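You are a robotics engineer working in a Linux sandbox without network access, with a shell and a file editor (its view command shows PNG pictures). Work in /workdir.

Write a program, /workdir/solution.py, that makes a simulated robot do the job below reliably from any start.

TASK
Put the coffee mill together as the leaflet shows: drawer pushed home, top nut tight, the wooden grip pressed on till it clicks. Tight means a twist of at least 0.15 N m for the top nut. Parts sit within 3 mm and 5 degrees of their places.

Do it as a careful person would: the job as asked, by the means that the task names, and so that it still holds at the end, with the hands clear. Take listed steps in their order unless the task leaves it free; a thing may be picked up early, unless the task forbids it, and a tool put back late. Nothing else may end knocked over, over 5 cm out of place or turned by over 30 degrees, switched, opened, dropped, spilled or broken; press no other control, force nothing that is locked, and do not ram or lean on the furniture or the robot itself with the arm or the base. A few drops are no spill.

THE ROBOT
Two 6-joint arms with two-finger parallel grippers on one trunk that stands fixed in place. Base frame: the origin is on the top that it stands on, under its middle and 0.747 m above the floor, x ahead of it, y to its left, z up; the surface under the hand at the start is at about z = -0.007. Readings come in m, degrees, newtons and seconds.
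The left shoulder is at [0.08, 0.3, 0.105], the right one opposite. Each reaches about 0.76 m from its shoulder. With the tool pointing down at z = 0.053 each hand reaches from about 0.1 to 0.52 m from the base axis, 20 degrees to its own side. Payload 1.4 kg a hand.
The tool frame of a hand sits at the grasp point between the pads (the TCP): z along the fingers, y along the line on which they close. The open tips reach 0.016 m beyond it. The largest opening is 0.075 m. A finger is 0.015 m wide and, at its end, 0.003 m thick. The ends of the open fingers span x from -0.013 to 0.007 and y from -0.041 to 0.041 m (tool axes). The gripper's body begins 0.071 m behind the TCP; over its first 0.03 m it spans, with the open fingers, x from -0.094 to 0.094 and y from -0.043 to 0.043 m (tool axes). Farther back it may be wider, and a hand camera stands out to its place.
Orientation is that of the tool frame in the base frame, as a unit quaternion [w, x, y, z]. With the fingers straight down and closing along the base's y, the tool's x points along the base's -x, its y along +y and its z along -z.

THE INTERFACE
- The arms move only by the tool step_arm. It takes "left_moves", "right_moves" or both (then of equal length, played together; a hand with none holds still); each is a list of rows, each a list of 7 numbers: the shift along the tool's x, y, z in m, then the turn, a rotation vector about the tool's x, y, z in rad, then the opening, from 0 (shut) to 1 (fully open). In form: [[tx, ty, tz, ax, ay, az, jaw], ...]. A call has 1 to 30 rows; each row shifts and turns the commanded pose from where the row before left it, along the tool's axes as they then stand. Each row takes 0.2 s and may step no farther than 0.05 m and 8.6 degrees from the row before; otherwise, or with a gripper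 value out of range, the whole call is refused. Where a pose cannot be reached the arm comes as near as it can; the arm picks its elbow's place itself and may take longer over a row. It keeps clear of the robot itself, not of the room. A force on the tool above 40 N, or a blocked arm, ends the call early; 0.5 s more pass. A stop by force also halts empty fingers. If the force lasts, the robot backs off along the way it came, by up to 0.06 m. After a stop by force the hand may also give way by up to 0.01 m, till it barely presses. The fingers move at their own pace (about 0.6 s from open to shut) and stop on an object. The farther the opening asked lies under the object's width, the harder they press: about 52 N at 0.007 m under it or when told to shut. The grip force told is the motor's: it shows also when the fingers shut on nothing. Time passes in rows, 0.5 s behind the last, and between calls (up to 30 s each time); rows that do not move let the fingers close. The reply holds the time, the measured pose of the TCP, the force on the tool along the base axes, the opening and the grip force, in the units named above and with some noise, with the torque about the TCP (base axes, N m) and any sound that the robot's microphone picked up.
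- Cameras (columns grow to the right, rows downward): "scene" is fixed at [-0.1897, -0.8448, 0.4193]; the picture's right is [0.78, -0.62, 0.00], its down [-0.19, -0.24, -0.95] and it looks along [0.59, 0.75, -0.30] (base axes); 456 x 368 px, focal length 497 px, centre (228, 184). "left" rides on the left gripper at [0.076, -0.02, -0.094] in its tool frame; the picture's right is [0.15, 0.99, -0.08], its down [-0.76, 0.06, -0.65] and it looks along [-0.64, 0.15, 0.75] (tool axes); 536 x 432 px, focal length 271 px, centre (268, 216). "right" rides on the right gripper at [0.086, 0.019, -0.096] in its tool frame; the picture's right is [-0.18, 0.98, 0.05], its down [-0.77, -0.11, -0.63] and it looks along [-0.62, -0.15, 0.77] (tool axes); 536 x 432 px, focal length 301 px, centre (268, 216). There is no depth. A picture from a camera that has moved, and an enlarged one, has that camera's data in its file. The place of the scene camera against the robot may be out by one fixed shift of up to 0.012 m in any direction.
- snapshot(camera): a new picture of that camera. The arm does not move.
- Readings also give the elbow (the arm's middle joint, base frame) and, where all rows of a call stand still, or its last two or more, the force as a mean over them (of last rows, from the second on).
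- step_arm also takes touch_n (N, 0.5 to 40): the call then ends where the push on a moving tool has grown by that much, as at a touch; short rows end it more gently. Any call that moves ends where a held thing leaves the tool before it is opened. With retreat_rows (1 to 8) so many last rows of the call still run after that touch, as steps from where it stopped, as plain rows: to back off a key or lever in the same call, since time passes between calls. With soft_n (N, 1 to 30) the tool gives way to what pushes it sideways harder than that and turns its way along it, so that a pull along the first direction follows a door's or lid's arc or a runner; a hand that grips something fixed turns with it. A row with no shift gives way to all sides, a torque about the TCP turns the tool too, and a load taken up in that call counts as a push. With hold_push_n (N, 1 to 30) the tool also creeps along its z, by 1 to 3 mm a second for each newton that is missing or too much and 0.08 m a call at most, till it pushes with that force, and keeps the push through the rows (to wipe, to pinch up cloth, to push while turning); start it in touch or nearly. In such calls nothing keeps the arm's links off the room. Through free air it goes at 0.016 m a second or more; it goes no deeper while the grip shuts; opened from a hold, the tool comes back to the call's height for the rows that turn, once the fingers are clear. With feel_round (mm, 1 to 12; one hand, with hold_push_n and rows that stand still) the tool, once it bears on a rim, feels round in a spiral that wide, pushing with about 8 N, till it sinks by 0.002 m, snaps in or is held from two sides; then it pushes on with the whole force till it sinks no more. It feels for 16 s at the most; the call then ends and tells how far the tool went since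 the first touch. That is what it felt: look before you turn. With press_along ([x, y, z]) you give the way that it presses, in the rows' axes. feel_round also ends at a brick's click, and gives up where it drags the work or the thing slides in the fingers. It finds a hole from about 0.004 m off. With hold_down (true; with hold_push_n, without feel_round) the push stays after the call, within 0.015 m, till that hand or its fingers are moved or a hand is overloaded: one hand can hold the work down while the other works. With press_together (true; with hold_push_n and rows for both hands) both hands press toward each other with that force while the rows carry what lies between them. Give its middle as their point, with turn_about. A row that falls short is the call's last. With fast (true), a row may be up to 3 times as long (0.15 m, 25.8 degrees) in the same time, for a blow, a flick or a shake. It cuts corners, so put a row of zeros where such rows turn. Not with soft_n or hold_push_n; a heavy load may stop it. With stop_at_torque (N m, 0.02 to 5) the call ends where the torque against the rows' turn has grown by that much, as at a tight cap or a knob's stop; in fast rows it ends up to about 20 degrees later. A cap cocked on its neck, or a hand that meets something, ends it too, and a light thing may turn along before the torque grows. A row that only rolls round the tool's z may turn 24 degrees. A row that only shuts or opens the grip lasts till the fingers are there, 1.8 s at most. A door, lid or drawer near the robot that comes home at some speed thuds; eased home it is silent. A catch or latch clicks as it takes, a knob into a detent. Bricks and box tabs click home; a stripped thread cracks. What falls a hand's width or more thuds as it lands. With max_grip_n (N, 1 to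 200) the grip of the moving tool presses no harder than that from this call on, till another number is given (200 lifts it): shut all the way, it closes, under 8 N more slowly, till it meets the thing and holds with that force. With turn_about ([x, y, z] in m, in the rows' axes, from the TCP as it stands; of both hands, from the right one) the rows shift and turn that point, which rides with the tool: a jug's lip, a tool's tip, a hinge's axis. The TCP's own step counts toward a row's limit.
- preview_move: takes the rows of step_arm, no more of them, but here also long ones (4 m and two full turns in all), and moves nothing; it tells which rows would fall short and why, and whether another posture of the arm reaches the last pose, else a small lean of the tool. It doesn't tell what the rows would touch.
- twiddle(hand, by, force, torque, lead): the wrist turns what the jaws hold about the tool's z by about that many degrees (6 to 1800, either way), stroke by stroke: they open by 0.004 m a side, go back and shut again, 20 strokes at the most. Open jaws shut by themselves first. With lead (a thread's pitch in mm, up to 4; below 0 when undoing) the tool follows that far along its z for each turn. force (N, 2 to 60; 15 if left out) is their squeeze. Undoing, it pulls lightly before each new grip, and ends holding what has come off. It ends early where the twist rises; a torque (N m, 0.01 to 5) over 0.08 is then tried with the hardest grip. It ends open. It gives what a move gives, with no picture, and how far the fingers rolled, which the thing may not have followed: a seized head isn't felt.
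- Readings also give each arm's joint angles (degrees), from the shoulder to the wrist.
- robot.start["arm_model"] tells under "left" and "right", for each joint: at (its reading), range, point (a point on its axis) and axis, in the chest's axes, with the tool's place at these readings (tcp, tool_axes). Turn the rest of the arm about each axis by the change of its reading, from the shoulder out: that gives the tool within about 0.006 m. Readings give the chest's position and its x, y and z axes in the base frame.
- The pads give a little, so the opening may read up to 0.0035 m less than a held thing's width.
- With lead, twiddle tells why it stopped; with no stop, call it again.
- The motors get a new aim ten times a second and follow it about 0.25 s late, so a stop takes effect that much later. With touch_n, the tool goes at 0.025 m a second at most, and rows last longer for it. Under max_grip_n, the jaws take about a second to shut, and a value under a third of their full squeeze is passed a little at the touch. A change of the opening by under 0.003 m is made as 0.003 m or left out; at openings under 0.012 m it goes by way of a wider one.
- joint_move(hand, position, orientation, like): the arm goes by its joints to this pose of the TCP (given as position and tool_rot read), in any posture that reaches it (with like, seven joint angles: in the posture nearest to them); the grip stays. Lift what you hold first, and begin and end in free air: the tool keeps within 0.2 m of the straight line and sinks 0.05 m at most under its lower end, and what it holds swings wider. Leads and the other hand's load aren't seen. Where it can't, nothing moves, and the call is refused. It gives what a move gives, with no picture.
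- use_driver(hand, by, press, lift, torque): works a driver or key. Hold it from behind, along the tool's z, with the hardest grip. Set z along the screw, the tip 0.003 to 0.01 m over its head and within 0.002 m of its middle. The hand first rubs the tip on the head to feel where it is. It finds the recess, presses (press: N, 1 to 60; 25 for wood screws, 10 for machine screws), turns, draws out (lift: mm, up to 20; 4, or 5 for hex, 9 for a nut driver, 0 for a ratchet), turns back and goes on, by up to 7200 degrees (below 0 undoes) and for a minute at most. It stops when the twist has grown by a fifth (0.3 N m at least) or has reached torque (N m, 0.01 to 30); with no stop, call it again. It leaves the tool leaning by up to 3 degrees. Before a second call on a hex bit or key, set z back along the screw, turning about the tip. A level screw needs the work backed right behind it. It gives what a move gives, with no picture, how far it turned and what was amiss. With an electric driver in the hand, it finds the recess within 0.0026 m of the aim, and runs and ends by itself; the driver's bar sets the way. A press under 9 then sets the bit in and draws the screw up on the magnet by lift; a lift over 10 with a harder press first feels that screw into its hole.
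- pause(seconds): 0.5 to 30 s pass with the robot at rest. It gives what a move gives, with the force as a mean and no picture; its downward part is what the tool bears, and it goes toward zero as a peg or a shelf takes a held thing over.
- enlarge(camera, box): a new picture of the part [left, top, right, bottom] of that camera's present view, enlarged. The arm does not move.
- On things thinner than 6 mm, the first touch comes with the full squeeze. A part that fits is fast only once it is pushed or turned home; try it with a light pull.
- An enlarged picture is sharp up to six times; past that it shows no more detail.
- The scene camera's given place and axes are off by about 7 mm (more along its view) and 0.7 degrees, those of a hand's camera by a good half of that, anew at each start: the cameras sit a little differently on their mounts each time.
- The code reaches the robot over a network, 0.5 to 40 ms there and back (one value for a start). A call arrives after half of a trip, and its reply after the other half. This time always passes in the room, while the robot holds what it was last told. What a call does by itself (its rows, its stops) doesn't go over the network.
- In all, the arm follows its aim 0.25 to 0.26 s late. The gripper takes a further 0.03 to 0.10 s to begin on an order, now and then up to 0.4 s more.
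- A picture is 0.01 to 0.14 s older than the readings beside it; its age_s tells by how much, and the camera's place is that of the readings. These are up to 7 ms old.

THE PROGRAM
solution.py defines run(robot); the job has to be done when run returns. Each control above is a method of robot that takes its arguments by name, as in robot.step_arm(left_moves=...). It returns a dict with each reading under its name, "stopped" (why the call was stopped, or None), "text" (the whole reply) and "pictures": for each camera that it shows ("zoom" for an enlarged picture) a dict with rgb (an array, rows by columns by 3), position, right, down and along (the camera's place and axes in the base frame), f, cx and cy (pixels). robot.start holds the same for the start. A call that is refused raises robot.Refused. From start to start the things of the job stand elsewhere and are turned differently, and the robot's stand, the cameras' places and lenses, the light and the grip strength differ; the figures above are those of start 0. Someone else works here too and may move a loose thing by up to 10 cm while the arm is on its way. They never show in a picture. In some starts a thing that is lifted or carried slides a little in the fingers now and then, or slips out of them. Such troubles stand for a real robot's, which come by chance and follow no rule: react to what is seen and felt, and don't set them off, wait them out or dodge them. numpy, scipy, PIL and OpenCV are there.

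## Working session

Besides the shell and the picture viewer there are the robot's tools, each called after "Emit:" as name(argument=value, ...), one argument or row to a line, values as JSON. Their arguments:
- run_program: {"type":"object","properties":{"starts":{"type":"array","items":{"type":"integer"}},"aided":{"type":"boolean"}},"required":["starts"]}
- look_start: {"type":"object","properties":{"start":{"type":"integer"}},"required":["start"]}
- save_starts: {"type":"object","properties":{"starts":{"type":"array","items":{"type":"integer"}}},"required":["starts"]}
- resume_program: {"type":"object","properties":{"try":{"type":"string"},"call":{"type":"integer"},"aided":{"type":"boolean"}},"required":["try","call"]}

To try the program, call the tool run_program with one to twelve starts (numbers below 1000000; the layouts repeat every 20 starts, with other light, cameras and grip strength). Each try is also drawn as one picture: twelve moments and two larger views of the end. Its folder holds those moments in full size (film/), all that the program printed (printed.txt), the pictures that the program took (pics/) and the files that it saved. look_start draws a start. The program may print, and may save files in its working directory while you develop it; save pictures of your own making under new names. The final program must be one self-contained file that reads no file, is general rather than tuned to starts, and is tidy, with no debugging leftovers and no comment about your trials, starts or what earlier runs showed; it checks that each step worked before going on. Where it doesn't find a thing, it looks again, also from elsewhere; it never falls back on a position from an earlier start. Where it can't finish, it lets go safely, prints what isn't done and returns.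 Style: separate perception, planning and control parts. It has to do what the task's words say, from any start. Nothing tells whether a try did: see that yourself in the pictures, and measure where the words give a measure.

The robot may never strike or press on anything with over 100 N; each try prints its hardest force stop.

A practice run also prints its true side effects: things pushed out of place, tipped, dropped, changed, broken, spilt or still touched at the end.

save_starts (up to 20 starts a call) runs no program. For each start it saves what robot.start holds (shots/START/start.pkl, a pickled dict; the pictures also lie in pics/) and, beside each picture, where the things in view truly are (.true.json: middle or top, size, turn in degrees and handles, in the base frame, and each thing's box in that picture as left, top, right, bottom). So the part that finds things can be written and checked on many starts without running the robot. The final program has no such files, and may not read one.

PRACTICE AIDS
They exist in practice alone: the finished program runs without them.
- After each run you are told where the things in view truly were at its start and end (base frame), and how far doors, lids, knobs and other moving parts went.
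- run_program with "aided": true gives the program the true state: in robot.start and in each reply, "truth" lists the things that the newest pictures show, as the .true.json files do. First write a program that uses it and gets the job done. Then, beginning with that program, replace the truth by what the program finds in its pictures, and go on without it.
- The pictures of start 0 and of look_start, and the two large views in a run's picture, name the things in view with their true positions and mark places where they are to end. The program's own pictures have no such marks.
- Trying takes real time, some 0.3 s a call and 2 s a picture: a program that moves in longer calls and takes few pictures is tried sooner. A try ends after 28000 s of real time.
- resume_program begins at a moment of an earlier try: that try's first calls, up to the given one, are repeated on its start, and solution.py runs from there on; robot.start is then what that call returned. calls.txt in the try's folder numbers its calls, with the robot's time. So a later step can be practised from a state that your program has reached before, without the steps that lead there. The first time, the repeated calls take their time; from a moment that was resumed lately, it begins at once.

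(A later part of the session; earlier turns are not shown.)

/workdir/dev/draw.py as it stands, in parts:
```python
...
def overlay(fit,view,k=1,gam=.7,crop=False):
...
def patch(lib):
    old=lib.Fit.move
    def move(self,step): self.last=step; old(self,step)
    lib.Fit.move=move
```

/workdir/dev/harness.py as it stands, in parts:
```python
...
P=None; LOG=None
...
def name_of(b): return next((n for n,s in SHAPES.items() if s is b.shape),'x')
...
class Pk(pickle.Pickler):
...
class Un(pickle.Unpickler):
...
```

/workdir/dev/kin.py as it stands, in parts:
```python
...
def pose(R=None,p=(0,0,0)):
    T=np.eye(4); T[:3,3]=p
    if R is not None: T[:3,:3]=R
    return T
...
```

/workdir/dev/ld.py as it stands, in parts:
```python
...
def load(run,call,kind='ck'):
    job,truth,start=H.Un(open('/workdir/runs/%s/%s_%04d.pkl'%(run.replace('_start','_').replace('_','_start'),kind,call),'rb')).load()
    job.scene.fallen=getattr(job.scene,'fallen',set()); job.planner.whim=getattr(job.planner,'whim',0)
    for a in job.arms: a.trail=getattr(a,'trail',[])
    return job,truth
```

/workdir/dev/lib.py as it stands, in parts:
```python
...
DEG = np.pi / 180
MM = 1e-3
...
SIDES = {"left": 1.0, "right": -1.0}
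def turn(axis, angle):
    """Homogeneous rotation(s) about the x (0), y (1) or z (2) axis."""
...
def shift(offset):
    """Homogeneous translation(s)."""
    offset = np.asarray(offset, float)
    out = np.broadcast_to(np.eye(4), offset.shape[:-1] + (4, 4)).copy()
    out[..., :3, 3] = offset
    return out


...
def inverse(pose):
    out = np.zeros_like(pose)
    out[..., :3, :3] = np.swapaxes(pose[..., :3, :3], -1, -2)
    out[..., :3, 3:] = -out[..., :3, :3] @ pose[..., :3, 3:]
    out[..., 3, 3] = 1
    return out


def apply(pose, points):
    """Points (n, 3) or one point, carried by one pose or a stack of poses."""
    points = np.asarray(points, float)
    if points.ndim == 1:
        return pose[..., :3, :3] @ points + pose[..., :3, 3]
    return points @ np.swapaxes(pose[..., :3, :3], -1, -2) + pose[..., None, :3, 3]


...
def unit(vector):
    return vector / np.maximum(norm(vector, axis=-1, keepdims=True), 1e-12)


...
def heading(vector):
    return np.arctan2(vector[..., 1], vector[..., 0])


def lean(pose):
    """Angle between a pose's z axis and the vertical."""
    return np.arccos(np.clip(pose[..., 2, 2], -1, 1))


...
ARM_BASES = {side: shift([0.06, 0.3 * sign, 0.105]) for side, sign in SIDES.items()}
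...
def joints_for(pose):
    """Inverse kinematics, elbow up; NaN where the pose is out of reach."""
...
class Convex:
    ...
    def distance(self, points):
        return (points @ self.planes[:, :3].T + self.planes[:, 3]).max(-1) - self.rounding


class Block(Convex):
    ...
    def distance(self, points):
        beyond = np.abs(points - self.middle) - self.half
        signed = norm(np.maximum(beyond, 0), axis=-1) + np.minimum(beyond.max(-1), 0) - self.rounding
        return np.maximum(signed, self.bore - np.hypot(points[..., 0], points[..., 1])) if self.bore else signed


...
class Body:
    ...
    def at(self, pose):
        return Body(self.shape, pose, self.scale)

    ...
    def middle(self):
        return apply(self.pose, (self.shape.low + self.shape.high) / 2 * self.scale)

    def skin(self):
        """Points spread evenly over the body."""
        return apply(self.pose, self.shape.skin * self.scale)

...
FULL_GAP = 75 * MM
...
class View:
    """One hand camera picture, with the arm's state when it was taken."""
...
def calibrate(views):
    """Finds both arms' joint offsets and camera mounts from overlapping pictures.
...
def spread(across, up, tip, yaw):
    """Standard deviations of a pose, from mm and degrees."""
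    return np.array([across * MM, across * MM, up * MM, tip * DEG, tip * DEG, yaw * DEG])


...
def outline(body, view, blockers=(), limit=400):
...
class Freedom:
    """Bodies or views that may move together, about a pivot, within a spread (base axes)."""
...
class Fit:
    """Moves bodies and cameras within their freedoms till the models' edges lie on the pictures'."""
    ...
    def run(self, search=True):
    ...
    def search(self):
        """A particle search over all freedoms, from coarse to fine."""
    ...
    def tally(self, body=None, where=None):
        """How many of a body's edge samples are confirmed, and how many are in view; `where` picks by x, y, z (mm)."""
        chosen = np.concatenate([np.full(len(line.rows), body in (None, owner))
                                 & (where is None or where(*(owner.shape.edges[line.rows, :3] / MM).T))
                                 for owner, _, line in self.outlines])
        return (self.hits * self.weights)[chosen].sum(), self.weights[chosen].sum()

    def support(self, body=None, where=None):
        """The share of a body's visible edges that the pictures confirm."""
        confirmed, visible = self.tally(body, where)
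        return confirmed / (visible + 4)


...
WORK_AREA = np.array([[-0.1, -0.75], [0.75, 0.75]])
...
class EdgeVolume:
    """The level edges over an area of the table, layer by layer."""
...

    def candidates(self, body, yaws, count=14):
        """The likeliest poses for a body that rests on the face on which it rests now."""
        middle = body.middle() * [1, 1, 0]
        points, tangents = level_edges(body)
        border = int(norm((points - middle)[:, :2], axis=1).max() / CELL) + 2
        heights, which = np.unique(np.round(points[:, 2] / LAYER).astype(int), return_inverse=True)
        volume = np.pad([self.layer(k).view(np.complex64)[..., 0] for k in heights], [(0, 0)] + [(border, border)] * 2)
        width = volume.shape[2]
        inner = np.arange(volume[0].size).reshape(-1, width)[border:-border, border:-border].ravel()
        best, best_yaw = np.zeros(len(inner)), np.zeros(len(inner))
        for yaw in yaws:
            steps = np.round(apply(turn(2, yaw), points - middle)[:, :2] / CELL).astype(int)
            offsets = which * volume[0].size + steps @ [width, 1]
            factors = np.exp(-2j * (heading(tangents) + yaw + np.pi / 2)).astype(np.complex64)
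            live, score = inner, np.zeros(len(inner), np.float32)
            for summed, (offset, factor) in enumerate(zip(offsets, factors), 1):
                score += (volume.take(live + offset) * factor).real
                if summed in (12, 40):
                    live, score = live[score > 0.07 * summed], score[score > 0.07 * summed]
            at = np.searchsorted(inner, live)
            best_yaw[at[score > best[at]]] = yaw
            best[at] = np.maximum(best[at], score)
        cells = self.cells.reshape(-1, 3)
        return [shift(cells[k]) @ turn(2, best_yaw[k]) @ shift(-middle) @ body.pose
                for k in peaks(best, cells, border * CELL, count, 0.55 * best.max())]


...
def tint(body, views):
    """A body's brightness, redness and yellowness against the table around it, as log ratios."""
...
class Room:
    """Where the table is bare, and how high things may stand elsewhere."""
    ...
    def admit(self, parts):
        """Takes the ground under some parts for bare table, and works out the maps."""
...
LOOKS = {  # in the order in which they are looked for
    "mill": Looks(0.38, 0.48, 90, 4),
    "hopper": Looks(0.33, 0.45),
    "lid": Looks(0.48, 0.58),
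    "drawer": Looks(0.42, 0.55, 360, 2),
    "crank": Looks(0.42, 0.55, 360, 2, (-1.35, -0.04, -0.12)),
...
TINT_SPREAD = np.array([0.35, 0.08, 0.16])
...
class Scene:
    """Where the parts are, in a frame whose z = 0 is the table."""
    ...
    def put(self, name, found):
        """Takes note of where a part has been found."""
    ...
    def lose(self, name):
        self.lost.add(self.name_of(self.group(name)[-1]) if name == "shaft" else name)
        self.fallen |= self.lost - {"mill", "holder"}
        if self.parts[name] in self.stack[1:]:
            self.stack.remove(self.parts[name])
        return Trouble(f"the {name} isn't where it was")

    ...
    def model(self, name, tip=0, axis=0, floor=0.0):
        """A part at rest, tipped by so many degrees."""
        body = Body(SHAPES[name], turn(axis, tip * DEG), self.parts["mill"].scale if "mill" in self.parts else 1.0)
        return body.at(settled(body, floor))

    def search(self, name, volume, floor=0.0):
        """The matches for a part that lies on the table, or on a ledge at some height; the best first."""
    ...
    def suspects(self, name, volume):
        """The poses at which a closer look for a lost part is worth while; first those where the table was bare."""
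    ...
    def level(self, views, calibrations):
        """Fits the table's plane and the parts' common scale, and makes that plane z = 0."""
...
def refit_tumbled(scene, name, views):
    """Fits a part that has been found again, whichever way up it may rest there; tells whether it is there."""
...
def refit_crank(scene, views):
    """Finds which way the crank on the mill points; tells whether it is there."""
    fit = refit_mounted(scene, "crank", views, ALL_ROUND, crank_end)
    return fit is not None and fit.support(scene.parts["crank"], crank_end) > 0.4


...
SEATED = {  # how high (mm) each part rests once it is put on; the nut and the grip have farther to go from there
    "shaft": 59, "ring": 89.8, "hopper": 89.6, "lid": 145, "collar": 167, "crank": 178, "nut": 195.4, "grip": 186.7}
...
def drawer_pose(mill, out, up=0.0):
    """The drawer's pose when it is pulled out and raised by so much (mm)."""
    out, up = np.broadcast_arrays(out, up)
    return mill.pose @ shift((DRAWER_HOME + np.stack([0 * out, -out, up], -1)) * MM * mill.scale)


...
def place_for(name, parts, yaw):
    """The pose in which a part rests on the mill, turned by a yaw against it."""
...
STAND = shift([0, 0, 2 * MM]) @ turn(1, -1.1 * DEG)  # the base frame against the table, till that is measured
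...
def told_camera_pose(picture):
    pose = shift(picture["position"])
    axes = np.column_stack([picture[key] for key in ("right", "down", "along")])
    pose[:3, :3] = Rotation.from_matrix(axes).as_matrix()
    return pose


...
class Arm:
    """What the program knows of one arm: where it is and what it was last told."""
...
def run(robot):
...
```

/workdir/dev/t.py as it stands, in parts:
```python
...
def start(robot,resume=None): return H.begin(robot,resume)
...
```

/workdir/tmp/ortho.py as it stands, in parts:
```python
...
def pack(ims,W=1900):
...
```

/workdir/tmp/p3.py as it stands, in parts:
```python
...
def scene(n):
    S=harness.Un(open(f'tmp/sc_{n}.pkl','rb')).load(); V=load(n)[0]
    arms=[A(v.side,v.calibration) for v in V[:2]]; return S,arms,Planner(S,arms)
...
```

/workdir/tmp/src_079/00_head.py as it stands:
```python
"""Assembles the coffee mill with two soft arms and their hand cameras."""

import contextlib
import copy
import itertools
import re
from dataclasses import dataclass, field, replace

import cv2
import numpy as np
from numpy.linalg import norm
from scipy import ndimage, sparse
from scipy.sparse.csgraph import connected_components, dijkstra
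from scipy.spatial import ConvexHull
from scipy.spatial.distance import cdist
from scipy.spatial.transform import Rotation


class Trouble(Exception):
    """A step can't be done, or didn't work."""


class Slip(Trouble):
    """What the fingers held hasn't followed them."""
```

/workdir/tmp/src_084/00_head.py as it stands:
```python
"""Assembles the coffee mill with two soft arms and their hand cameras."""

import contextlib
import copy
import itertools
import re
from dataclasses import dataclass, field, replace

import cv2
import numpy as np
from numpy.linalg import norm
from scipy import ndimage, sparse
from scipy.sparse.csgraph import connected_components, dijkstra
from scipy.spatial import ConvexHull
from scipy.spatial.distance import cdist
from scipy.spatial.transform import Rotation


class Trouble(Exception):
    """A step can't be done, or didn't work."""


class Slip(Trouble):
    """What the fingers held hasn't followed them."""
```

```bash
cd /workdir && sed -n 1,140p src/30_calibration.py; cat dev/aid.py | head -40; grep -n "def seats_for" -A22 src/48_grasps.py;  grep -n "def place_for" -A22 src/48_grasps.py
```

```text
# ---------------------------------------------------------------------------
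# Perception: pictures and self-calibration
# ---------------------------------------------------------------------------

SAG = np.array([0, 0.04, 0.04, 0.33, 1.1, 1.5]) * DEG  # per N m of gravity torque
BACKLASH = np.array([0.17, 0.03, 0.03, 0.04, 0.06, 0.06]) * DEG
JOINT_NOISE = np.array([0.08, 0.04, 0.04, 0.05, 0.06, 0.06]) * DEG
ERROR_SPREAD = np.tile(np.r_[np.array([0.7, 0.5, 0.5, 2, 2, 2]) * DEG,  # joint offsets
                             [4 * MM] * 3, [0.4 * DEG] * 3,  # camera mount
                             [4 * MM] * 3, np.array([0.4, 0.4, 0.01]) * DEG], 2)  # arm base
ERRORS = len(ERROR_SPREAD)


@dataclass
class Calibration:
    """What turns an arm's motor readings into the true poses of its tool and camera."""
    side: str
    told_base: np.ndarray
    told_mount: np.ndarray
    errors: np.ndarray = field(default_factory=lambda: np.zeros(ERRORS // 2))

    @property
    def mount(self):
        return self.told_mount @ from_twist(self.errors[6:12])

    @property
    def base(self):
        return self.told_base @ from_twist(self.errors[12:])

    def joints(self, read, play):
        return read + self.errors[:6] + SAG * gravity_torques(read) - BACKLASH * play


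class View:
    """One hand camera picture, with the arm's state when it was taken."""

    def __init__(self, picture, calibration, read, play, gap):
        self.rgb = np.ascontiguousarray(picture["rgb"])
        self.f = picture["f"]
        self.centre = np.array([picture["cx"], picture["cy"]]) - 0.5
        self.size = np.array(self.rgb.shape[1::-1])
        self.side, self.calibration = calibration.side, calibration
        self.read, self.play, self.gap = read.copy(), play.copy(), gap
        self.others = []  # bodies of the other hand that may be in the picture
        self.cache = {}
        self.locate()

    def locate(self, joint_error=0.0):
        self.q = self.calibration.joints(self.read, self.play) + joint_error
        self.pose = self.calibration.base @ tool_pose(self.q) @ self.calibration.mount

    def gripper(self):
        """The fingers and the palm of the hand that carries the camera."""
        return gripper_bodies(self.pose @ inverse(self.calibration.mount), self.gap)[:3]

    def project(self, points):
        """Pixels and depths of base-frame points."""
        local = apply(inverse(self.pose), points)
        slopes = local[..., :2] / np.maximum(local[..., 2:], 0.1 * norm(local[..., :2], axis=-1, keepdims=True))
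        return slopes * self.f + self.centre, local[..., 2]

    def contains(self, pixels, margin=0):
        return np.all((pixels >= margin) & (pixels <= self.size - 1 - margin), -1)

    def open_area(self):
        """Mask of the pixels that the camera's own gripper doesn't cover."""
        mask = np.full(self.rgb.shape[:2], 255, np.uint8)
        for body in self.gripper():
            self.blank(mask, apply(body.pose, np.vstack([s.corners for s in body.shape.solids])), self.f / 15)
        return mask

    def blank(self, mask, points, margin):
        """Clears a mask within the outline of some points, and so many pixels around it."""
        pixels, depth = self.project(points)
        if depth.max() > 0.02:
            hull = cv2.convexHull(pixels.astype(np.int32))
            cv2.fillConvexPoly(mask, hull, 0)
            cv2.polylines(mask, [hull], True, 0, int(2 * margin))


def find_features(view):
    """Viewing rays (camera axes, z = 1) and descriptors of a picture's SIFT points."""
    grey = cv2.cvtColor(view.rgb, cv2.COLOR_RGB2GRAY)
    sift = cv2.SIFT_create(900, contrastThreshold=0.02, enable_precise_upscale=True)
    points, descriptors = sift.detectAndCompute(grey, view.open_area())
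    if len(points) < 5:
        return np.zeros((0, 3)), np.zeros((0, 128), np.float32)
    rays = (np.array([p.pt for p in points]) - view.centre) / view.f
    return np.c_[rays, np.ones(len(rays))], np.sqrt(descriptors / descriptors.sum(1, keepdims=True))


def match_features(descriptors):
    """Index pairs of distinctive mutual matches, counted through all pictures."""
    first = np.cumsum([0] + [len(d) for d in descriptors])
    pairs = [np.zeros((0, 2), int)]
    for i, j in itertools.combinations(range(len(descriptors)), 2):
        if len(descriptors[i]) and len(descriptors[j]):
            distance = 1 - descriptors[i] @ descriptors[j].T
            rows, best = np.arange(len(distance)), distance.argmin(1)
            mutual, nearest = distance.argmin(0)[best] == rows, distance[rows, best]
            distance[rows, best] = 1
            good = mutual & (nearest < 0.62 * distance.min(1))
            if good.sum() >= 8:
                pairs.append(np.c_[rows[good] + first[i], best[good] + first[j]])
    return np.vstack(pairs)


def camera_jacobians(views):
    """Each camera's shift and turn (base axes) per calibration error of the two arms."""
    out = np.zeros((len(views), 6, 2, ERRORS // 2))
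    for row, view in zip(out, views):
        reach = apply(inverse(view.calibration.base), view.pose[:3, 3])
        by_base = np.eye(6)
        by_base[:3, 3:] = np.cross(np.eye(3), reach).T
        row[:, list(SIDES).index(view.side)] = np.c_[jacobian(view.q, reach), np.kron(np.eye(2), view.pose[:3, :3]),
                                                     by_base]
    return out.reshape(-1, 6, ERRORS)


def set_errors(views, errors, joint_errors):
    for view, joint_error in zip(views, joint_errors):
        view.calibration.errors = errors.reshape(2, -1)[list(SIDES).index(view.side)].copy()
        view.locate(joint_error)
    return np.array([view.pose for view in views])


def align_rays(views, errors, owner, rays, pairs, tolerances):
    """Adjusts the errors till matched rays meet; also returns the matches that do."""
    prior = 1 / ERROR_SPREAD ** 2
    i, j = owner[pairs.T]
    for tolerance in tolerances:
        poses = set_errors(views, errors, np.zeros((len(views), 6)))
        world = unit(np.einsum("nij,nj->ni", poses[owner, :3, :3], rays))
        a, b = world[pairs.T]
        base = poses[j, :3, 3] - poses[i, :3, 3]
        normal = np.cross(a, b)
        size = np.hypot(norm(np.cross(base, a), axis=1), norm(np.cross(base, b), axis=1)) + 0.02
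        miss = (base * normal).sum(1) / size
        depth = np.stack([(np.cross(base, r) * normal).sum(1) for r in (a, b)]) / ((normal ** 2).sum(1) + 1e-9)
        ahead = (depth.min(0) > 0.08) | ((a * b).sum(1) > 0.99)
"""dev only: initial guesses from the truth"""
import lib,time
from lib import *
NAMES={'mill':'mill body','drawer':'mill drawer','holder':'burr holder','shaft':'burr shaft','ring':'ring burr','hopper':'copper hopper','lid':'hopper lid','collar':'thrust collar','crank':'crank','nut':'top nut','grip':'crank grip'}
def truth_body(n,t,s):
    sh=SHAPES[n]; T=shift(t['centre'])@turn(2,t['yaw']*DEG)
    if n=='grip': T=T@turn(1,77*DEG)
    return Body(sh,T@shift(-(sh.low+sh.high)/2*s),s)
class BoxRoom:
    def __init__(self,truth,P):
        H=np.zeros((100,180))
        X,Y=np.meshgrid(np.arange(100)*.01-.15,np.arange(180)*.01-.9,indexing='ij')
        for k,t in truth.items():
            if t['name'] in NAMES.values() or t['name']=='leaflet': continue
            c,s=np.cos(t['yaw']*DEG),np.sin(t['yaw']*DEG); dx,dy=X-t['centre'][0],Y-t['centre'][1]
            m=(abs(c*dx+s*dy)<t['size'][0]/2+.003)&(abs(c*dy-s*dx)<t['size'][1]/2+.003); H[m]=np.maximum(H[m],t['foot_top_z'][1]+.005)
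        for k,t in truth.items():
            if t['name']=='leaflet':
                c,s=np.cos(t['yaw']*DEG),np.sin(t['yaw']*DEG); dx,dy=X-t['centre'][0],Y-t['centre'][1]; u=(c*dy-s*dx)/t['size'][1]+.5
                m=(abs(c*dx+s*dy)<t['size'][0]/2)&(u>0)&(u<1); H[m]=np.maximum(H[m],u[m]*t['foot_top_z'][1]+.01)
        self.D=ndimage.distance_transform_edt(np.arange(60)*.01>=H[...,None])*.01-.005
    def distance(self,p):
        return ndimage.map_coordinates(self.D,np.moveaxis((p+[.15,.9,0])/.01,-1,0),order=1,mode='nearest')
    def bare(self,p): return np.minimum(self.distance(p+[0,0,.004]),.42-abs(p[:,1]))
def find(scene,views,truth,P):
    for n,N in NAMES.items():
        best=None
        for a in (np.arange(8)*45*DEG if n=='grip' else [0]):
            t=dict(truth[N]); t['yaw']+=a/DEG; b=truth_body(n,t,1.)
            vs=sorted([v for v in views if v.contains(v.project(b.corners().mean(0))[0],10)],key=lambda v:norm(v.pose[:3,3]-b.pose[:3,3]))[:10]
            F=Fit([b],vs,[Freedom([b],spread(6,3,0,20 if n=='grip' else 2),b.corners().mean(0))],scale_spread=.015*(n=='mill')).run()
            if best is None or F.support()>best[0]: best=F.support(),b
        scene.parts[n]=best[1]; lib.dbg('found',n,'%.2f'%best[0],best[1].pose[:3,3]/MM,level=2)
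    for b in scene.parts.values(): b.scale=scene.parts['mill'].scale
    scene.room=BoxRoom(truth,P)
182:def seats_for(name, parts):
183-    """The poses, on the mill or in the holder, that a part may have dropped into from where it was last seen."""
184-    body, seats = parts[name], []
185-    if name in (*SEATED, "drawer"):
186-        seats.append(place_for(name, parts, yaw_on(parts["mill"], body.pose)))
187-    if name == "shaft":
188-        seats.append(lifted(parts["holder"].pose, SHAFT_IN_HOLDER))
189-    return [seat for seat in seats if norm((seat - body.pose)[:2, 3]) < 0.03]
190-
191-
192-def gate_for(name, parts, yaw):
193-    """The pose in which a part comes to the narrow place that it has to pass."""
194-    mouth, target, point = GATES[name]
195-    pose = parts["mill"].pose @ turn(2, yaw)
196-    pose[:3, 3] = parts[target].point(point)
197-    return pose @ shift([0, 0, -mouth * MM * parts[name].scale])
198-
199-
200-def misplacement(name, parts):
201-    """How far a part is beside its place and above it, and how far it leans."""
202-    pose = inverse(place_for(name, parts, 0)) @ parts[name].pose
203-    return norm(pose[:2, 3]), pose[2, 3], lean(pose)
204-
171:def place_for(name, parts, yaw):
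172-    """The pose in which a part rests on the mill, turned by a yaw against it."""
173-    if name == "drawer":
174-        return drawer_pose(parts["mill"], np.clip(drawer_out(parts["mill"], parts[name].pose), 0, 85))
175-    pose = stacked(parts["mill"], [SEATED[name]], np.array([yaw]))[0, 0]
176-    if name in CENTRED_ON:
177-        under, point = CENTRED_ON[name]
178-        pose[:2, 3] = parts[under].point(point)[:2]
179-    return pose
180-
181-
182-def seats_for(name, parts):
183-    """The poses, on the mill or in the holder, that a part may have dropped into from where it was last seen."""
184-    body, seats = parts[name], []
185-    if name in (*SEATED, "drawer"):
186-        seats.append(place_for(name, parts, yaw_on(parts["mill"], body.pose)))
187-    if name == "shaft":
188-        seats.append(lifted(parts["holder"].pose, SHAFT_IN_HOLDER))
189-    return [seat for seat in seats if norm((seat - body.pose)[:2, 3]) < 0.03]
190-
191-
192-def gate_for(name, parts, yaw):
193-    """The pose in which a part comes to the narrow place that it has to pass."""
```

```bash
cd /workdir && grep -n "def told_camera_pose" -A6 src/60_control.py; grep -n "def read_pose" -A8 src/60_control.py; cat dev/ld.py; cat > dev/rp.py <<'E'
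"""dev only: views of an unaided run, from its pictures"""
import json,glob,re,pickle,os,sys
import lib,draw,harness
from lib import *
from PIL import Image
lib.dbg=lib.dbg_fit=lambda *a,**k:None
draw.patch(lib)
def pic(run,n):
    f=glob.glob('runs/%s/pics/%03d_*.json'%(run,n)) if isinstance(n,int) else ['runs/%s/pics/%s.json'%(run,n)]
    p=json.load(open(f[0])); p['rgb']=np.array(Image.open(f[0][:-5]+'.png').convert('RGB')); p['name']=f[0].split('_')[-1][:-5]; return p
def view(run,n,cal,gap=0.):
    p=pic(run,n); q=joints_for(inverse(STAND@ARM_BASES[cal.side])@told_camera_pose(p)@inverse(cal.told_mount))
    return View(p,cal,q,np.zeros(6),gap)
def survey(run,start):
    st=pickle.load(open('shots/%d/start.pkl'%start,'rb')); arms=[Arm(s,st) for s in SIDES]; cal={a.side:a.calibration for a in arms}
    fs=sorted((int(os.path.basename(f).split('_')[0]),f.split('_')[-1][:-5]) for f in glob.glob('runs/%s/pics/*.json'%run))
    fs=[f for f in fs if f[0]>0 and f[1] in cal][:46]
    views=[view(run,n,cal[s],FULL_GAP*(k<6)) for k,(n,s) in enumerate(fs)]
    points=calibrate(views); scene=Scene()
    scene.lost, volume = set(LOOKS), EdgeVolume(views, WORK_AREA)
    for name in LOOKS:
        if name in scene.lost and (found := scene.search(name, volume)): scene.put(name, found[0])
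    points = apply(scene.level(views, list(cal.values())), points)
    scene.room = Room(views, points, list(scene.parts.values()))
    return scene,arms
E
python3 build.py; ls shots | tr '\n' ' '
```

```text
37:def told_camera_pose(picture):
38-    pose = shift(picture["position"])
39-    axes = np.column_stack([picture[key] for key in ("right", "down", "along")])
40-    pose[:3, :3] = Rotation.from_matrix(axes).as_matrix()
41-    return pose
42-
43-
20:def read_pose(side, reply):
21-    pose = shift(reply[f"{side}_position"])
22-    pose[:3, :3] = Rotation.from_quat(np.roll(reply[f"{side}_tool_rot"], -1)).as_matrix()
23-    return pose
24-
25-
26-def read_joints(side, reply):
27-    """The joint readings, refined by the tool's pose, which is told more finely."""
28-    sense = -SIDES[side]
import harness as H,glob,lib
from lib import *
def load(run,call,kind='ck'):
    job,truth,start=H.Un(open('/workdir/runs/%s/%s_%04d.pkl'%(run.replace('_start','_').replace('_','_start'),kind,call),'rb')).load()
    job.scene.fallen=getattr(job.scene,'fallen',set()); job.planner.whim=getattr(job.planner,'whim',0)
    for a in job.arms: a.trail=getattr(a,'trail',[])
    return job,truth
0 1 10 11 12 13 14 15 16 17 18 19 2 22 26 3 33 4 42 5 6 7 8 9 
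```

Emit:
save_starts(
  starts=[203],
)

```text
shots/203: start.pkl, pics/000_scene.true.json, pics/000_right.true.json, pics/000_left.true.json
```

```bash
cd /workdir && cat > tmp/r1.py <<'E'
from rp import *
import harness as H
scene,arms=survey('085_start203',203)
for n,b in scene.parts.items(): print(n,b.middle()/MM,heading(b.pose[:3,0])/DEG,b.scale)
H.Pk(open('tmp/rp203.pkl','wb')).dump((scene,arms))
for n in (794,795,799,800,804,805,931,932,952,953,956,957,963,984,985,1220,1221,1226,1227,1228,1229,1232,1233): 
    p=pic('085_start203',n); print(n,p['position'],p['f'])
E
time ./py tmp/r1.py
```

```text
mill [388.6  15.5  52.3] -120.78678818787958 1.015539859720324
hopper [228.2 301.9  31. ] 0.16886753399323248 1.015539859720324
lid [ 306.1 -114.    11.2] -0.7908208053490323 1.015539859720324
drawer [399.2 205.8  17.6] -107.80472300821839 1.015539859720324
crank [ 328.6 -310.4   14. ] -79.34773811394646 1.015539859720324
collar [234.1  -9.2   5.4] -0.03671478748195606 1.015539859720324
holder [ 410.9 -120.    12.5] 16.155230593560336 1.015539859720324
shaft [ 410.9 -120.    77.4] 16.155230593560336 1.015539859720324
grip [ 351.7 -204.    12.3] -18.31407536184031 1.015539859720324
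nut [ 396.8 -242.7    9.2] -0.2323251622874005 1.015539859720324
ring [ 233.7 -168.5   10.7] 106.1530193070427 1.015539859720324
794 [0.1921, -0.0556, 0.256] 1093.8
795 [0.2779, 0.2529, 0.3091] 1522.1
799 [0.2164, 0.1825, 0.3282] 420.6
800 [0.1718, -0.1494, 0.3211] 403.5
804 [0.234, 0.1767, 0.3238] 449.5
805 [0.1723, -0.1512, 0.3212] 406.2
931 [0.1827, 0.1689, 0.331] 416.2
932 [0.1695, -0.1869, 0.3146] 483.3
952 [0.0452, 0.088, 0.2539] 664.2
953 [0.2024, -0.0397, 0.3126] 644.6
956 [0.0499, 0.0703, 0.1988] 488.7
957 [0.0571, -0.0961, 0.1549] 508.9
963 [0.2191, -0.0955, 0.2684] 1081.9
984 [0.1805, 0.0106, 0.242] 288.6
985 [0.1805, 0.0106, 0.242] 930.5
1220 [0.2663, -0.1281, 0.2363] 926.4
1221 [0.2488, 0.1759, 0.132] 1188.0
1226 [0.1827, 0.1696, 0.3303] 424.8
1227 [0.2299, -0.2085, 0.326] 456.4
1228 [0.23, -0.2089, 0.3264] 1539.4
1229 [0.1827, 0.1696, 0.3303] 1472.1
1232 [0.1837, 0.1708, 0.3283] 419.1
1233 [0.2309, -0.209, 0.3261] 460.1
real	0m27.781s
user	0m38.167s
sys	0m1.157s
```

```bash
cd /workdir && cat > tmp/r2.py <<'E'
from rp import *
import harness as H
np.set_printoptions(precision=1,suppress=True)
R='085_start203'
def setup():
    scene,arms=H.Un(open('tmp/rp203.pkl','rb')).load(); P=scene.parts
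    L,Rr=[a.calibration for a in arms]
    P['mill'].pose=shift([.298,.001,0])@turn(2,-120*DEG)
    P['drawer'].pose=drawer_pose(P['mill'],0); scene.stack.append(P['drawer'])
    for n in list(SEATED)[:-1]:
        P[n].pose=place_for(n,P,(45+120)*DEG); scene.stack.append(P[n])
    vs=[view(R,931,L),view(R,800,Rr)]
    Fit(scene.stack[:1]+[P['hopper'],P['lid'],P['nut']],vs,[Freedom(scene.stack,spread(4,1,0,2))]).run()
    return scene,arms,L,Rr
if __name__=='__main__':
  ims=[]
  def df(fit):
    c=fit.bodies[0]; print(' ',H.name_of(c),'%.2f end %.2f all %.2f'%(fit.support(c),fit.support(c,crank_end),fit.support()),fit.tally(c,crank_end)); last[:]=[fit]
  lib.dbg_fit=df; last=[]
  for a,b in ((799,800),(804,805),(931,932)):
    scene,arms,L,Rr=setup(); P=scene.parts
    vs=[view(R,a,L,.035*(a==799)),view(R,b,Rr)]
    ok=refit_crank(scene,vs); print(a,ok,heading(P['crank'].pose[:3,0])/DEG,lean(P['crank'].pose)/DEG,P['mill'].pose[:3,3]/MM)
    ims+=[draw.overlay(last[0],v) for v in vs]
  cv2.imwrite('tmp/m.png',draw.pack(ims,1700)[...,::-1])
E
time ./py tmp/r2.py
```

```text
  crank 0.64 end 0.50 all 0.67 (np.float64(28.5), np.float64(53.2))
799 True 47.44587335771506 4.438451296900454 [296.9   0.1  -0.4]
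  crank 0.58 end 0.44 all 0.62 (np.float64(60.24650307828561), np.float64(134.35000000000002))
804 True 45.626790852198994 6.1076838381596605 [298.7   1.9  -0.9]
  crank 0.60 end 0.61 all 0.65 (np.float64(146.1954349756241), np.float64(235.35000000000002))
931 True 44.83433286051217 6.399193576005381 [296.7  -0.7   0. ]
real	1m7.081s
user	1m44.992s
sys	0m0.105s
```

View /workdir/tmp/m.png

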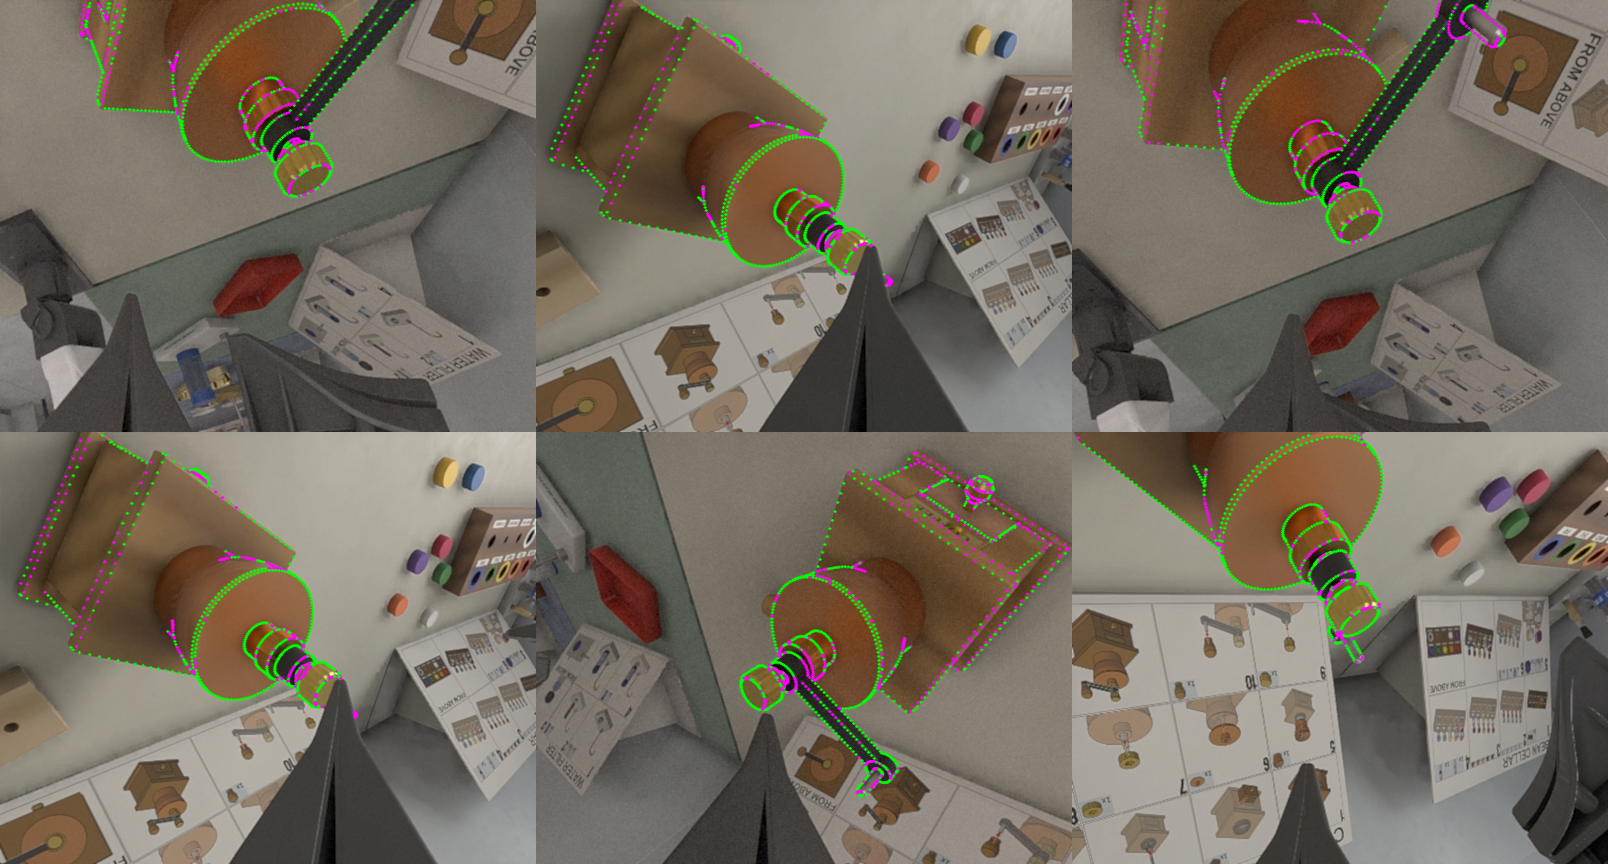

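```bash
cd /workdir && grep -n "ALL_ROUND =" src/*.py; grep -n "def in_place" -A8 src/48_grasps.py; cat > tmp/r3.py <<'E'
import sys; sys.path.insert(0,'tmp')
from r2 import *
def df(fit):
    c=fit.bodies[0]; print(' ',H.name_of(c),'%.2f end %.2f all %.2f'%(fit.support(c),fit.support(c,crank_end),fit.support()),'%d'%fit.tally(c,crank_end)[1],end=' ')
lib.dbg_fit=df
a,b=map(int,sys.argv[1:3]); rng=np.random.default_rng(0)
for k in range(4):
    scene,arms,L,Rr=setup(); P=scene.parts
    P['crank'].pose=P['crank'].pose@turn(2,(2+3.7*k)*DEG); M=shift(rng.normal(size=3)*[1.5,1.5,1]*MM)
    for s in scene.stack: s.pose=M@s.pose
    vs=[view(R,a,L,.035*(a==799)),view(R,b,Rr)]
    ok=refit_crank(scene,vs); print(a,ok,'%.1f %.1f'%(heading(P['crank'].pose[:3,0])/DEG,lean(P['crank'].pose)/DEG))
E
export OMP_NUM_THREADS=1 OPENBLAS_NUM_THREADS=1; time (./py tmp/r3.py 931 932 > tmp/o0 & ./py tmp/r3.py 804 805 > tmp/o1; wait); cat tmp/o0 tmp/o1
```

```text
206:def in_place(name, parts):
207-    """Whether a part rests where it should. The crank droops, and the nut may rock, till the nut is down."""
208-    beside, above, tilt = misplacement(name, parts)
209-    if name == "drawer":
210-        return bool(beside < 5 * MM and above < 4 * MM and tilt < 17 * DEG)
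211-    loose = name in ("crank", "nut")
212-    lowest, highest = -(10 if name == "nut" else 3) * MM, (2.3 + loose) * MM
213-    return bool(beside < 4 * MM and lowest < above < highest and tilt < (5 + 4 * loose) * DEG)
214-
  crank 0.60 end 0.61 all 0.66 235 931 True 44.8 6.4
  crank 0.61 end 0.65 all 0.65 238 931 True 44.8 6.4
  crank 0.41 end 0.33 all 0.60 251 931 False 52.1 2.4
  crank 0.59 end 0.60 all 0.65 238 931 True 44.8 6.4
  crank 0.57 end 0.40 all 0.62 139 804 True 45.5 6.2
  crank 0.67 end 0.71 all 0.64 119 804 True 44.5 7.0
  crank 0.63 end 0.59 all 0.62 122 804 True 44.6 6.9
  crank 0.64 end 0.61 all 0.63 121 804 True 44.4 7.0
real	1m55.518s
user	3m42.744s
sys	0m0.287s
```

```bash
cd /workdir && grep -n "ALL_ROUND" src/10_geometry.py src/00_head.py src/2*.py | head -2; grep -h "fit f[0-9_]*mill mill" runs/07[5-8]*/log.txt runs/08[0-2]*/log.txt | awk '{print $6}' | sort -n | awk '{a[NR]=$1} END{print NR,a[1],a[int(NR*.03)+1],a[int(NR*.1)],a[int(NR*.5)],a[NR]}';  grep -h "fit f[0-9_]*drawer_mill" runs/0[67]*/log.txt runs/08[0-2]*/log.txt | awk '{print $6}' | sort -n | awk '{a[NR]=$1} END{print NR,a[1],a[int(NR*.03)+1],a[int(NR*.1)],a[int(NR*.5)],a[NR]}'; R=runs/085_start206/pics; F=$(ls $R/*zoom.png | sed 's/.*\///;s/_.*//' | sort -n | tail -8); SC=0.6 python3 tmp/mont.py tmp/m.png 4 $(for n in $F; do echo $R/${n}_zoom.png; done); grep -n "def admit" -A12 src/36_room.py; grep -n "def tint" -A25 src/34_search.py
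```

```text
src/10_geometry.py:8:ALL_ROUND, BOTH_WAYS = np.arange(0, 360, 15) * DEG, np.array([0, np.pi])
254 0.15 0.64 0.69 0.75 0.90
447 0.00 0.56 0.62 0.77 0.88
57:    def admit(self, parts):
58-        """Takes the ground under some parts for bare table, and works out the maps."""
59-        for body in parts:
60-            self.table |= self.footprint(body.skin())
61-        from_parts = ndimage.distance_transform_edt(~self.table) * self.CELL
62-        busy = self.busy & (from_parts > 14 * MM)
63-        solid = ndimage.binary_opening(ndimage.binary_closing(busy, disc(2.5)), disc(2.3))
64-        busy &= solid | (from_parts > 35 * MM)  # thin streaks beside a part are its shadow
65-        labels = ndimage.label(busy, np.ones((3, 3)))[0]
66-        busy &= np.bincount(labels.ravel())[labels] > 8
67-        labels = ndimage.label(~(busy | ndimage.binary_closing(busy, disc(2.5))) | self.table)[0]
68-        bare = np.isin(labels, labels[self.table])
69-        inside = ndimage.distance_transform_edt(~bare) * self.CELL
109:def tint(body, views):
110-    """A body's brightness, redness and yellowness against the table around it, as log ratios."""
111-    middle = body.middle()
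112-    inner = middle + 0.6 * (body.skin() - middle)
113-    around = middle * [1, 1, 0] + apply(turn(2, ALL_ROUND), [norm(body.corners()[0] - middle) + 15 * MM, 0, 0])
114-    colours = [[np.median(sample(view.rgb, view.project(points[None])[0])[0], axis=0) + 5.0
115-                for points in (inner, around)] for view in views]
116-    red, green, blue = np.median([np.log(own / table) for own, table in colours], axis=0)
117-    return np.array([green, red - green, green - blue])
```

View /workdir/tmp/m.png

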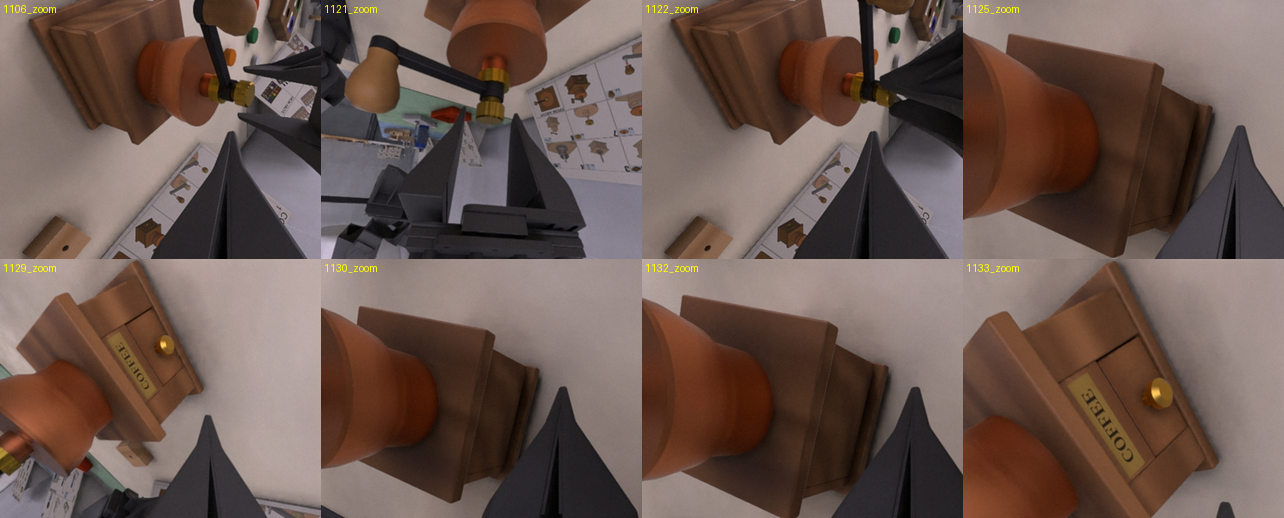

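```bash
cd /workdir && cat > tmp/r4.py <<'E'
import sys; sys.path.insert(0,'tmp')
from r2 import *
scene,arms,L,Rr=setup(); P=scene.parts; cal={'left':L,'right':Rr}
P['grip'].pose=shift([0,-.092,0])@P['grip'].pose
scene.room.admit([P['mill']])
vs=[view(R,n,cal[pic(R,n)['name']]) for n in range(933,952) if glob.glob('runs/%s/pics/%03d_*.json'%(R,n))]
print(len(vs))
scene.lose('crank'); scene.stack=[b for b in scene.stack if b is not P['crank']]
lib.dbg=lambda *a,level=1:print(*a) if a[0]!='candidate' else None
found=scene.suspects('crank',EdgeVolume(vs,P['crank'].middle()[:2]+[[-.2],[.2]]))
for s in found:
    scene.put('crank',s); cv=[view(R,952,L),view(R,953,Rr)]
    lib.dbg=lambda *a,**k:None
    try: ok=refit_tumbled(scene,'crank',cv)
    except Trouble as t: print(t); continue
    c=P['crank']; f=Fit([c],cv,[Freedom([c],spread(.1,.1,.1,.1))],P.values()).run(False)
    print(ok,c.middle()/MM,'sup %.2f'%f.support(),f.tally(),[len(outline(c,v).rows) for v in cv],[len(l.rows) for _,_,l in f.outlines],'pen',P['mill'].distance(c.skin()).min()/MM,(tint(c,cv)-LOOKS['crank'].tint)/TINT_SPREAD)
    if ok: cv2.imwrite('tmp/m.png',draw.pack([draw.overlay(f,v) for v in cv],1700)[...,::-1])
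E
time ./py tmp/r4.py
```

```text
6
search crank
real	0m28.024s
user	0m46.684s
sys	0m0.248s
```

```bash
cd /workdir && cat > tmp/r4.py <<'E'
import sys; sys.path.insert(0,'tmp')
from r2 import *
scene,arms,L,Rr=setup(); P=scene.parts
scene.lose('crank'); scene.stack=[b for b in scene.stack if b is not P['crank']]
cv=[view(R,952,L),view(R,953,Rr)]
A=0;B=0
for v in cv:
    d=unit(v.pose[:3,:3]@np.r_[(v.size/2-v.centre)/v.f,1]); M=np.eye(3)-np.outer(d,d); A=A+M; B=B+M@v.pose[:3,3]
mid=np.linalg.solve(A,B); print(mid/MM, apply(inverse(P['mill'].pose),mid)/MM)
ims=[]
for yaw in (-120,60,-30,150):
  for tip in (0,):
    m=scene.model('crank',tip); m=m.at(turn(2,yaw*DEG)@m.pose); s=m.at(shift((mid-m.middle())*[1,1,0])@m.pose)
    scene.put('crank',s); cv=[view(R,952,L),view(R,953,Rr)]
    try: ok=refit_tumbled(scene,'crank',cv)
    except Trouble as t: print(t); continue
    c=P['crank']; f=Fit([c],cv,[Freedom([c],spread(.1,.1,.1,.1))],P.values()).run(False)
    print(yaw,ok,c.middle()/MM,'sup %.2f'%f.support(),f.tally(),[len(outline(c,v).rows) for v in cv],[len(l.rows) for _,_,l in f.outlines],'pen',P['mill'].distance(c.skin()).min()/MM,(tint(c,cv)-LOOKS['crank'].tint)/TINT_SPREAD)
    if ok: ims+=[draw.overlay(f,v) for v in cv]
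if ims: cv2.imwrite('tmp/m.png',draw.pack(ims,1700)[...,::-1])
E
time ./py tmp/r4.py
```

```text
[264.6  34.2  12.1] [-13.4 -44.6  11.2]
-120 True [263.   33.7  13.1] sup 0.65 (np.float64(197.33842869400976), np.float64(297.6)) [292, 318] [196, 176] pen -3.0972891350204166 [3.2 1.  2.1]
60 True [263.   33.7  13.1] sup 0.65 (np.float64(197.33842869400976), np.float64(297.6)) [292, 318] [196, 176] pen -3.097289135019318 [3.2 1.  2.1]
-30 False [264.6  34.2  14. ] sup 0.01 (np.float64(1.7689338373951613), np.float64(256.3)) [325, 343] [146, 142] pen -3.7984395719643165 [3.3 0.9 1.4]
150 False [264.6  34.2  14. ] sup 0.01 (np.float64(1.6709384482353924), np.float64(280.70000000000005)) [329, 343] [169, 154] pen -4.507629203964827 [3.1 1.1 1.2]
real	0m8.322s
user	0m15.328s
sys	0m0.087s
```

```bash
cd /workdir && sed -i "s|^    if ok: ims+=|    d=P['mill'].distance(c.skin())/MM; print(len(d),[np.mean(d<x).round(2) for x in (0,-.5,-1,-2)],lean(c.pose)/DEG)\n    if ok: ims+=|" tmp/r4.py && ./py tmp/r4.py; grep -n "def distance" -A14 src/20_solids.py; grep -n "skin" src/20_solids.py
```

```text
[264.6  34.2  12.1] [-13.4 -44.6  11.2]
-120 True [263.   33.7  13.1] sup 0.65 (np.float64(197.33842869400976), np.float64(297.6)) [292, 318] [196, 176] pen -3.0972891350204166 [3.2 1.  2.1]
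60 [np.float64(0.33), np.float64(0.28), np.float64(0.25), np.float64(0.22)] 87.82188199776895
60 True [263.   33.7  13.1] sup 0.65 (np.float64(197.33842869400976), np.float64(297.6)) [292, 318] [196, 176] pen -3.097289135019318 [3.2 1.  2.1]
60 [np.float64(0.33), np.float64(0.28), np.float64(0.25), np.float64(0.22)] 87.82188199776883
-30 False [264.6  34.2  14. ] sup 0.01 (np.float64(1.7689338373951613), np.float64(256.3)) [325, 343] [146, 142] pen -3.7984395719643165 [3.3 0.9 1.4]
60 [np.float64(0.25), np.float64(0.25), np.float64(0.25), np.float64(0.25)] 0.00018670333340372743
150 False [264.6  34.2  14. ] sup 0.01 (np.float64(1.6709384482353924), np.float64(280.70000000000005)) [329, 343] [169, 154] pen -4.507629203964827 [3.1 1.1 1.2]
60 [np.float64(0.33), np.float64(0.33), np.float64(0.33), np.float64(0.32)] 0.00047798744620007117
40:    def distance(self, points):
41-        return (points @ self.planes[:, :3].T + self.planes[:, 3]).max(-1) - self.rounding
42-
43-
44-class Block(Convex):
45-    """A box over three ranges (mm), optionally with a bore along the z axis."""
46-
47-    def __init__(self, x, y, z, rounding=0.0, bore=0.0):
48-        ranges = [(min(r) + rounding, max(r) - rounding) for r in (x, y, z)]
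49-        super().__init__(box_corners(*ranges), rounding)
50-        self.middle, self.half = self.corners.mean(0), np.ptp(self.corners, axis=0) / 2
51-        self.bore = bore * MM
52-
53:    def distance(self, points):
54-        beyond = np.abs(points - self.middle) - self.half
55-        signed = norm(np.maximum(beyond, 0), axis=-1) + np.minimum(beyond.max(-1), 0) - self.rounding
56-        return np.maximum(signed, self.bore - np.hypot(points[..., 0], points[..., 1])) if self.bore else signed
57-
58-
59-class Lathe:
60-    """A turned solid; its profile of (radius, height) in mm runs counter-clockwise."""
61-    FACETS = 72
62-
63-    def __init__(self, profile, at=(0, 0, 0), tip=0.0, slot=None):
64-        self.profile = np.array(profile, float) * MM
65-        self.frame = shift(np.array(at) * MM) @ turn(0, tip)
66-        self.slot = slot
67-        self.steps = np.roll(self.profile, -1, 0) - self.profile
--
91:    def distance(self, points):
92-        local = (points - self.frame[:3, 3]) @ self.frame[:3, :3]
93-        r = np.hypot(local[..., 0], local[..., 1])[..., None] - self.profile[:, 0]
94-        z = local[..., 2:] - self.profile[:, 1]
95-        dr, dz = self.steps.T
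96-        along = np.clip((r * dr + z * dz) / (dr ** 2 + dz ** 2), 0, 1)
97-        on_axis = (self.profile[:, 0] == 0) & (dr == 0)
98-        size = np.sqrt(((r - along * dr) ** 2 + (z - along * dz) ** 2 + on_axis).min(-1))
99-        crossings = ((z >= 0) != (z >= dz)) & ((z * dr - r * dz) * dz > 0)
100-        signed = np.where(crossings.sum(-1) % 2, -size, size)
101-        return np.maximum(signed, self.slot * MM - np.abs(local[..., 1])) if self.slot else signed
102-
103-
104-def moved_edges(pose, edges):
105-    out = edges.copy()
--
144:    def distance(self, points):
145-        return np.min([solid.distance(points) for solid in self.solids], axis=0)
146-
147-
148-@dataclass(eq=False)
149-class Body:
150-    """A shape at some pose and scale."""
151-    shape: Shape
152-    pose: np.ndarray
153-    scale: float = 1.0
154-
155-    def at(self, pose):
156-        return Body(self.shape, pose, self.scale)
157-
158-    def point(self, local_mm):
--
172:    def distance(self, points):
173-        return self.shape.distance((points - self.pose[:3, 3]) @ self.pose[:3, :3] / self.scale) * self.scale
174-
175-    def hides(self, points, eye):
176-        """Which of the points this body hides from the eye."""
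177-        start = apply(inverse(self.pose), points) / self.scale
178-        way = apply(inverse(self.pose), eye) / self.scale - start
179-        length, way = norm(way, axis=1), unit(way) + 1e-12
180-        low, high = (self.shape.low - start) / way, (self.shape.high - start) / way
181-        gone = np.maximum(np.minimum(low, high).max(1), 0)
182-        end = np.minimum(np.maximum(low, high).min(1), length)
183-        hidden, live = np.zeros(len(points), bool), np.flatnonzero(gone < end)
184-        for count in range(45):
185-            if not len(live):
186-                break
139:        skin = [surface[norm(surface, axis=1).argmax()]]
140:        while (gaps := cdist(surface, skin).min(1)).max() > 15 * MM or len(skin) < 60:
141:            skin.append(surface[gaps.argmax()])
142:        self.skin = np.array(skin)
164:    def skin(self):
166:        return apply(self.pose, self.shape.skin * self.scale)
```

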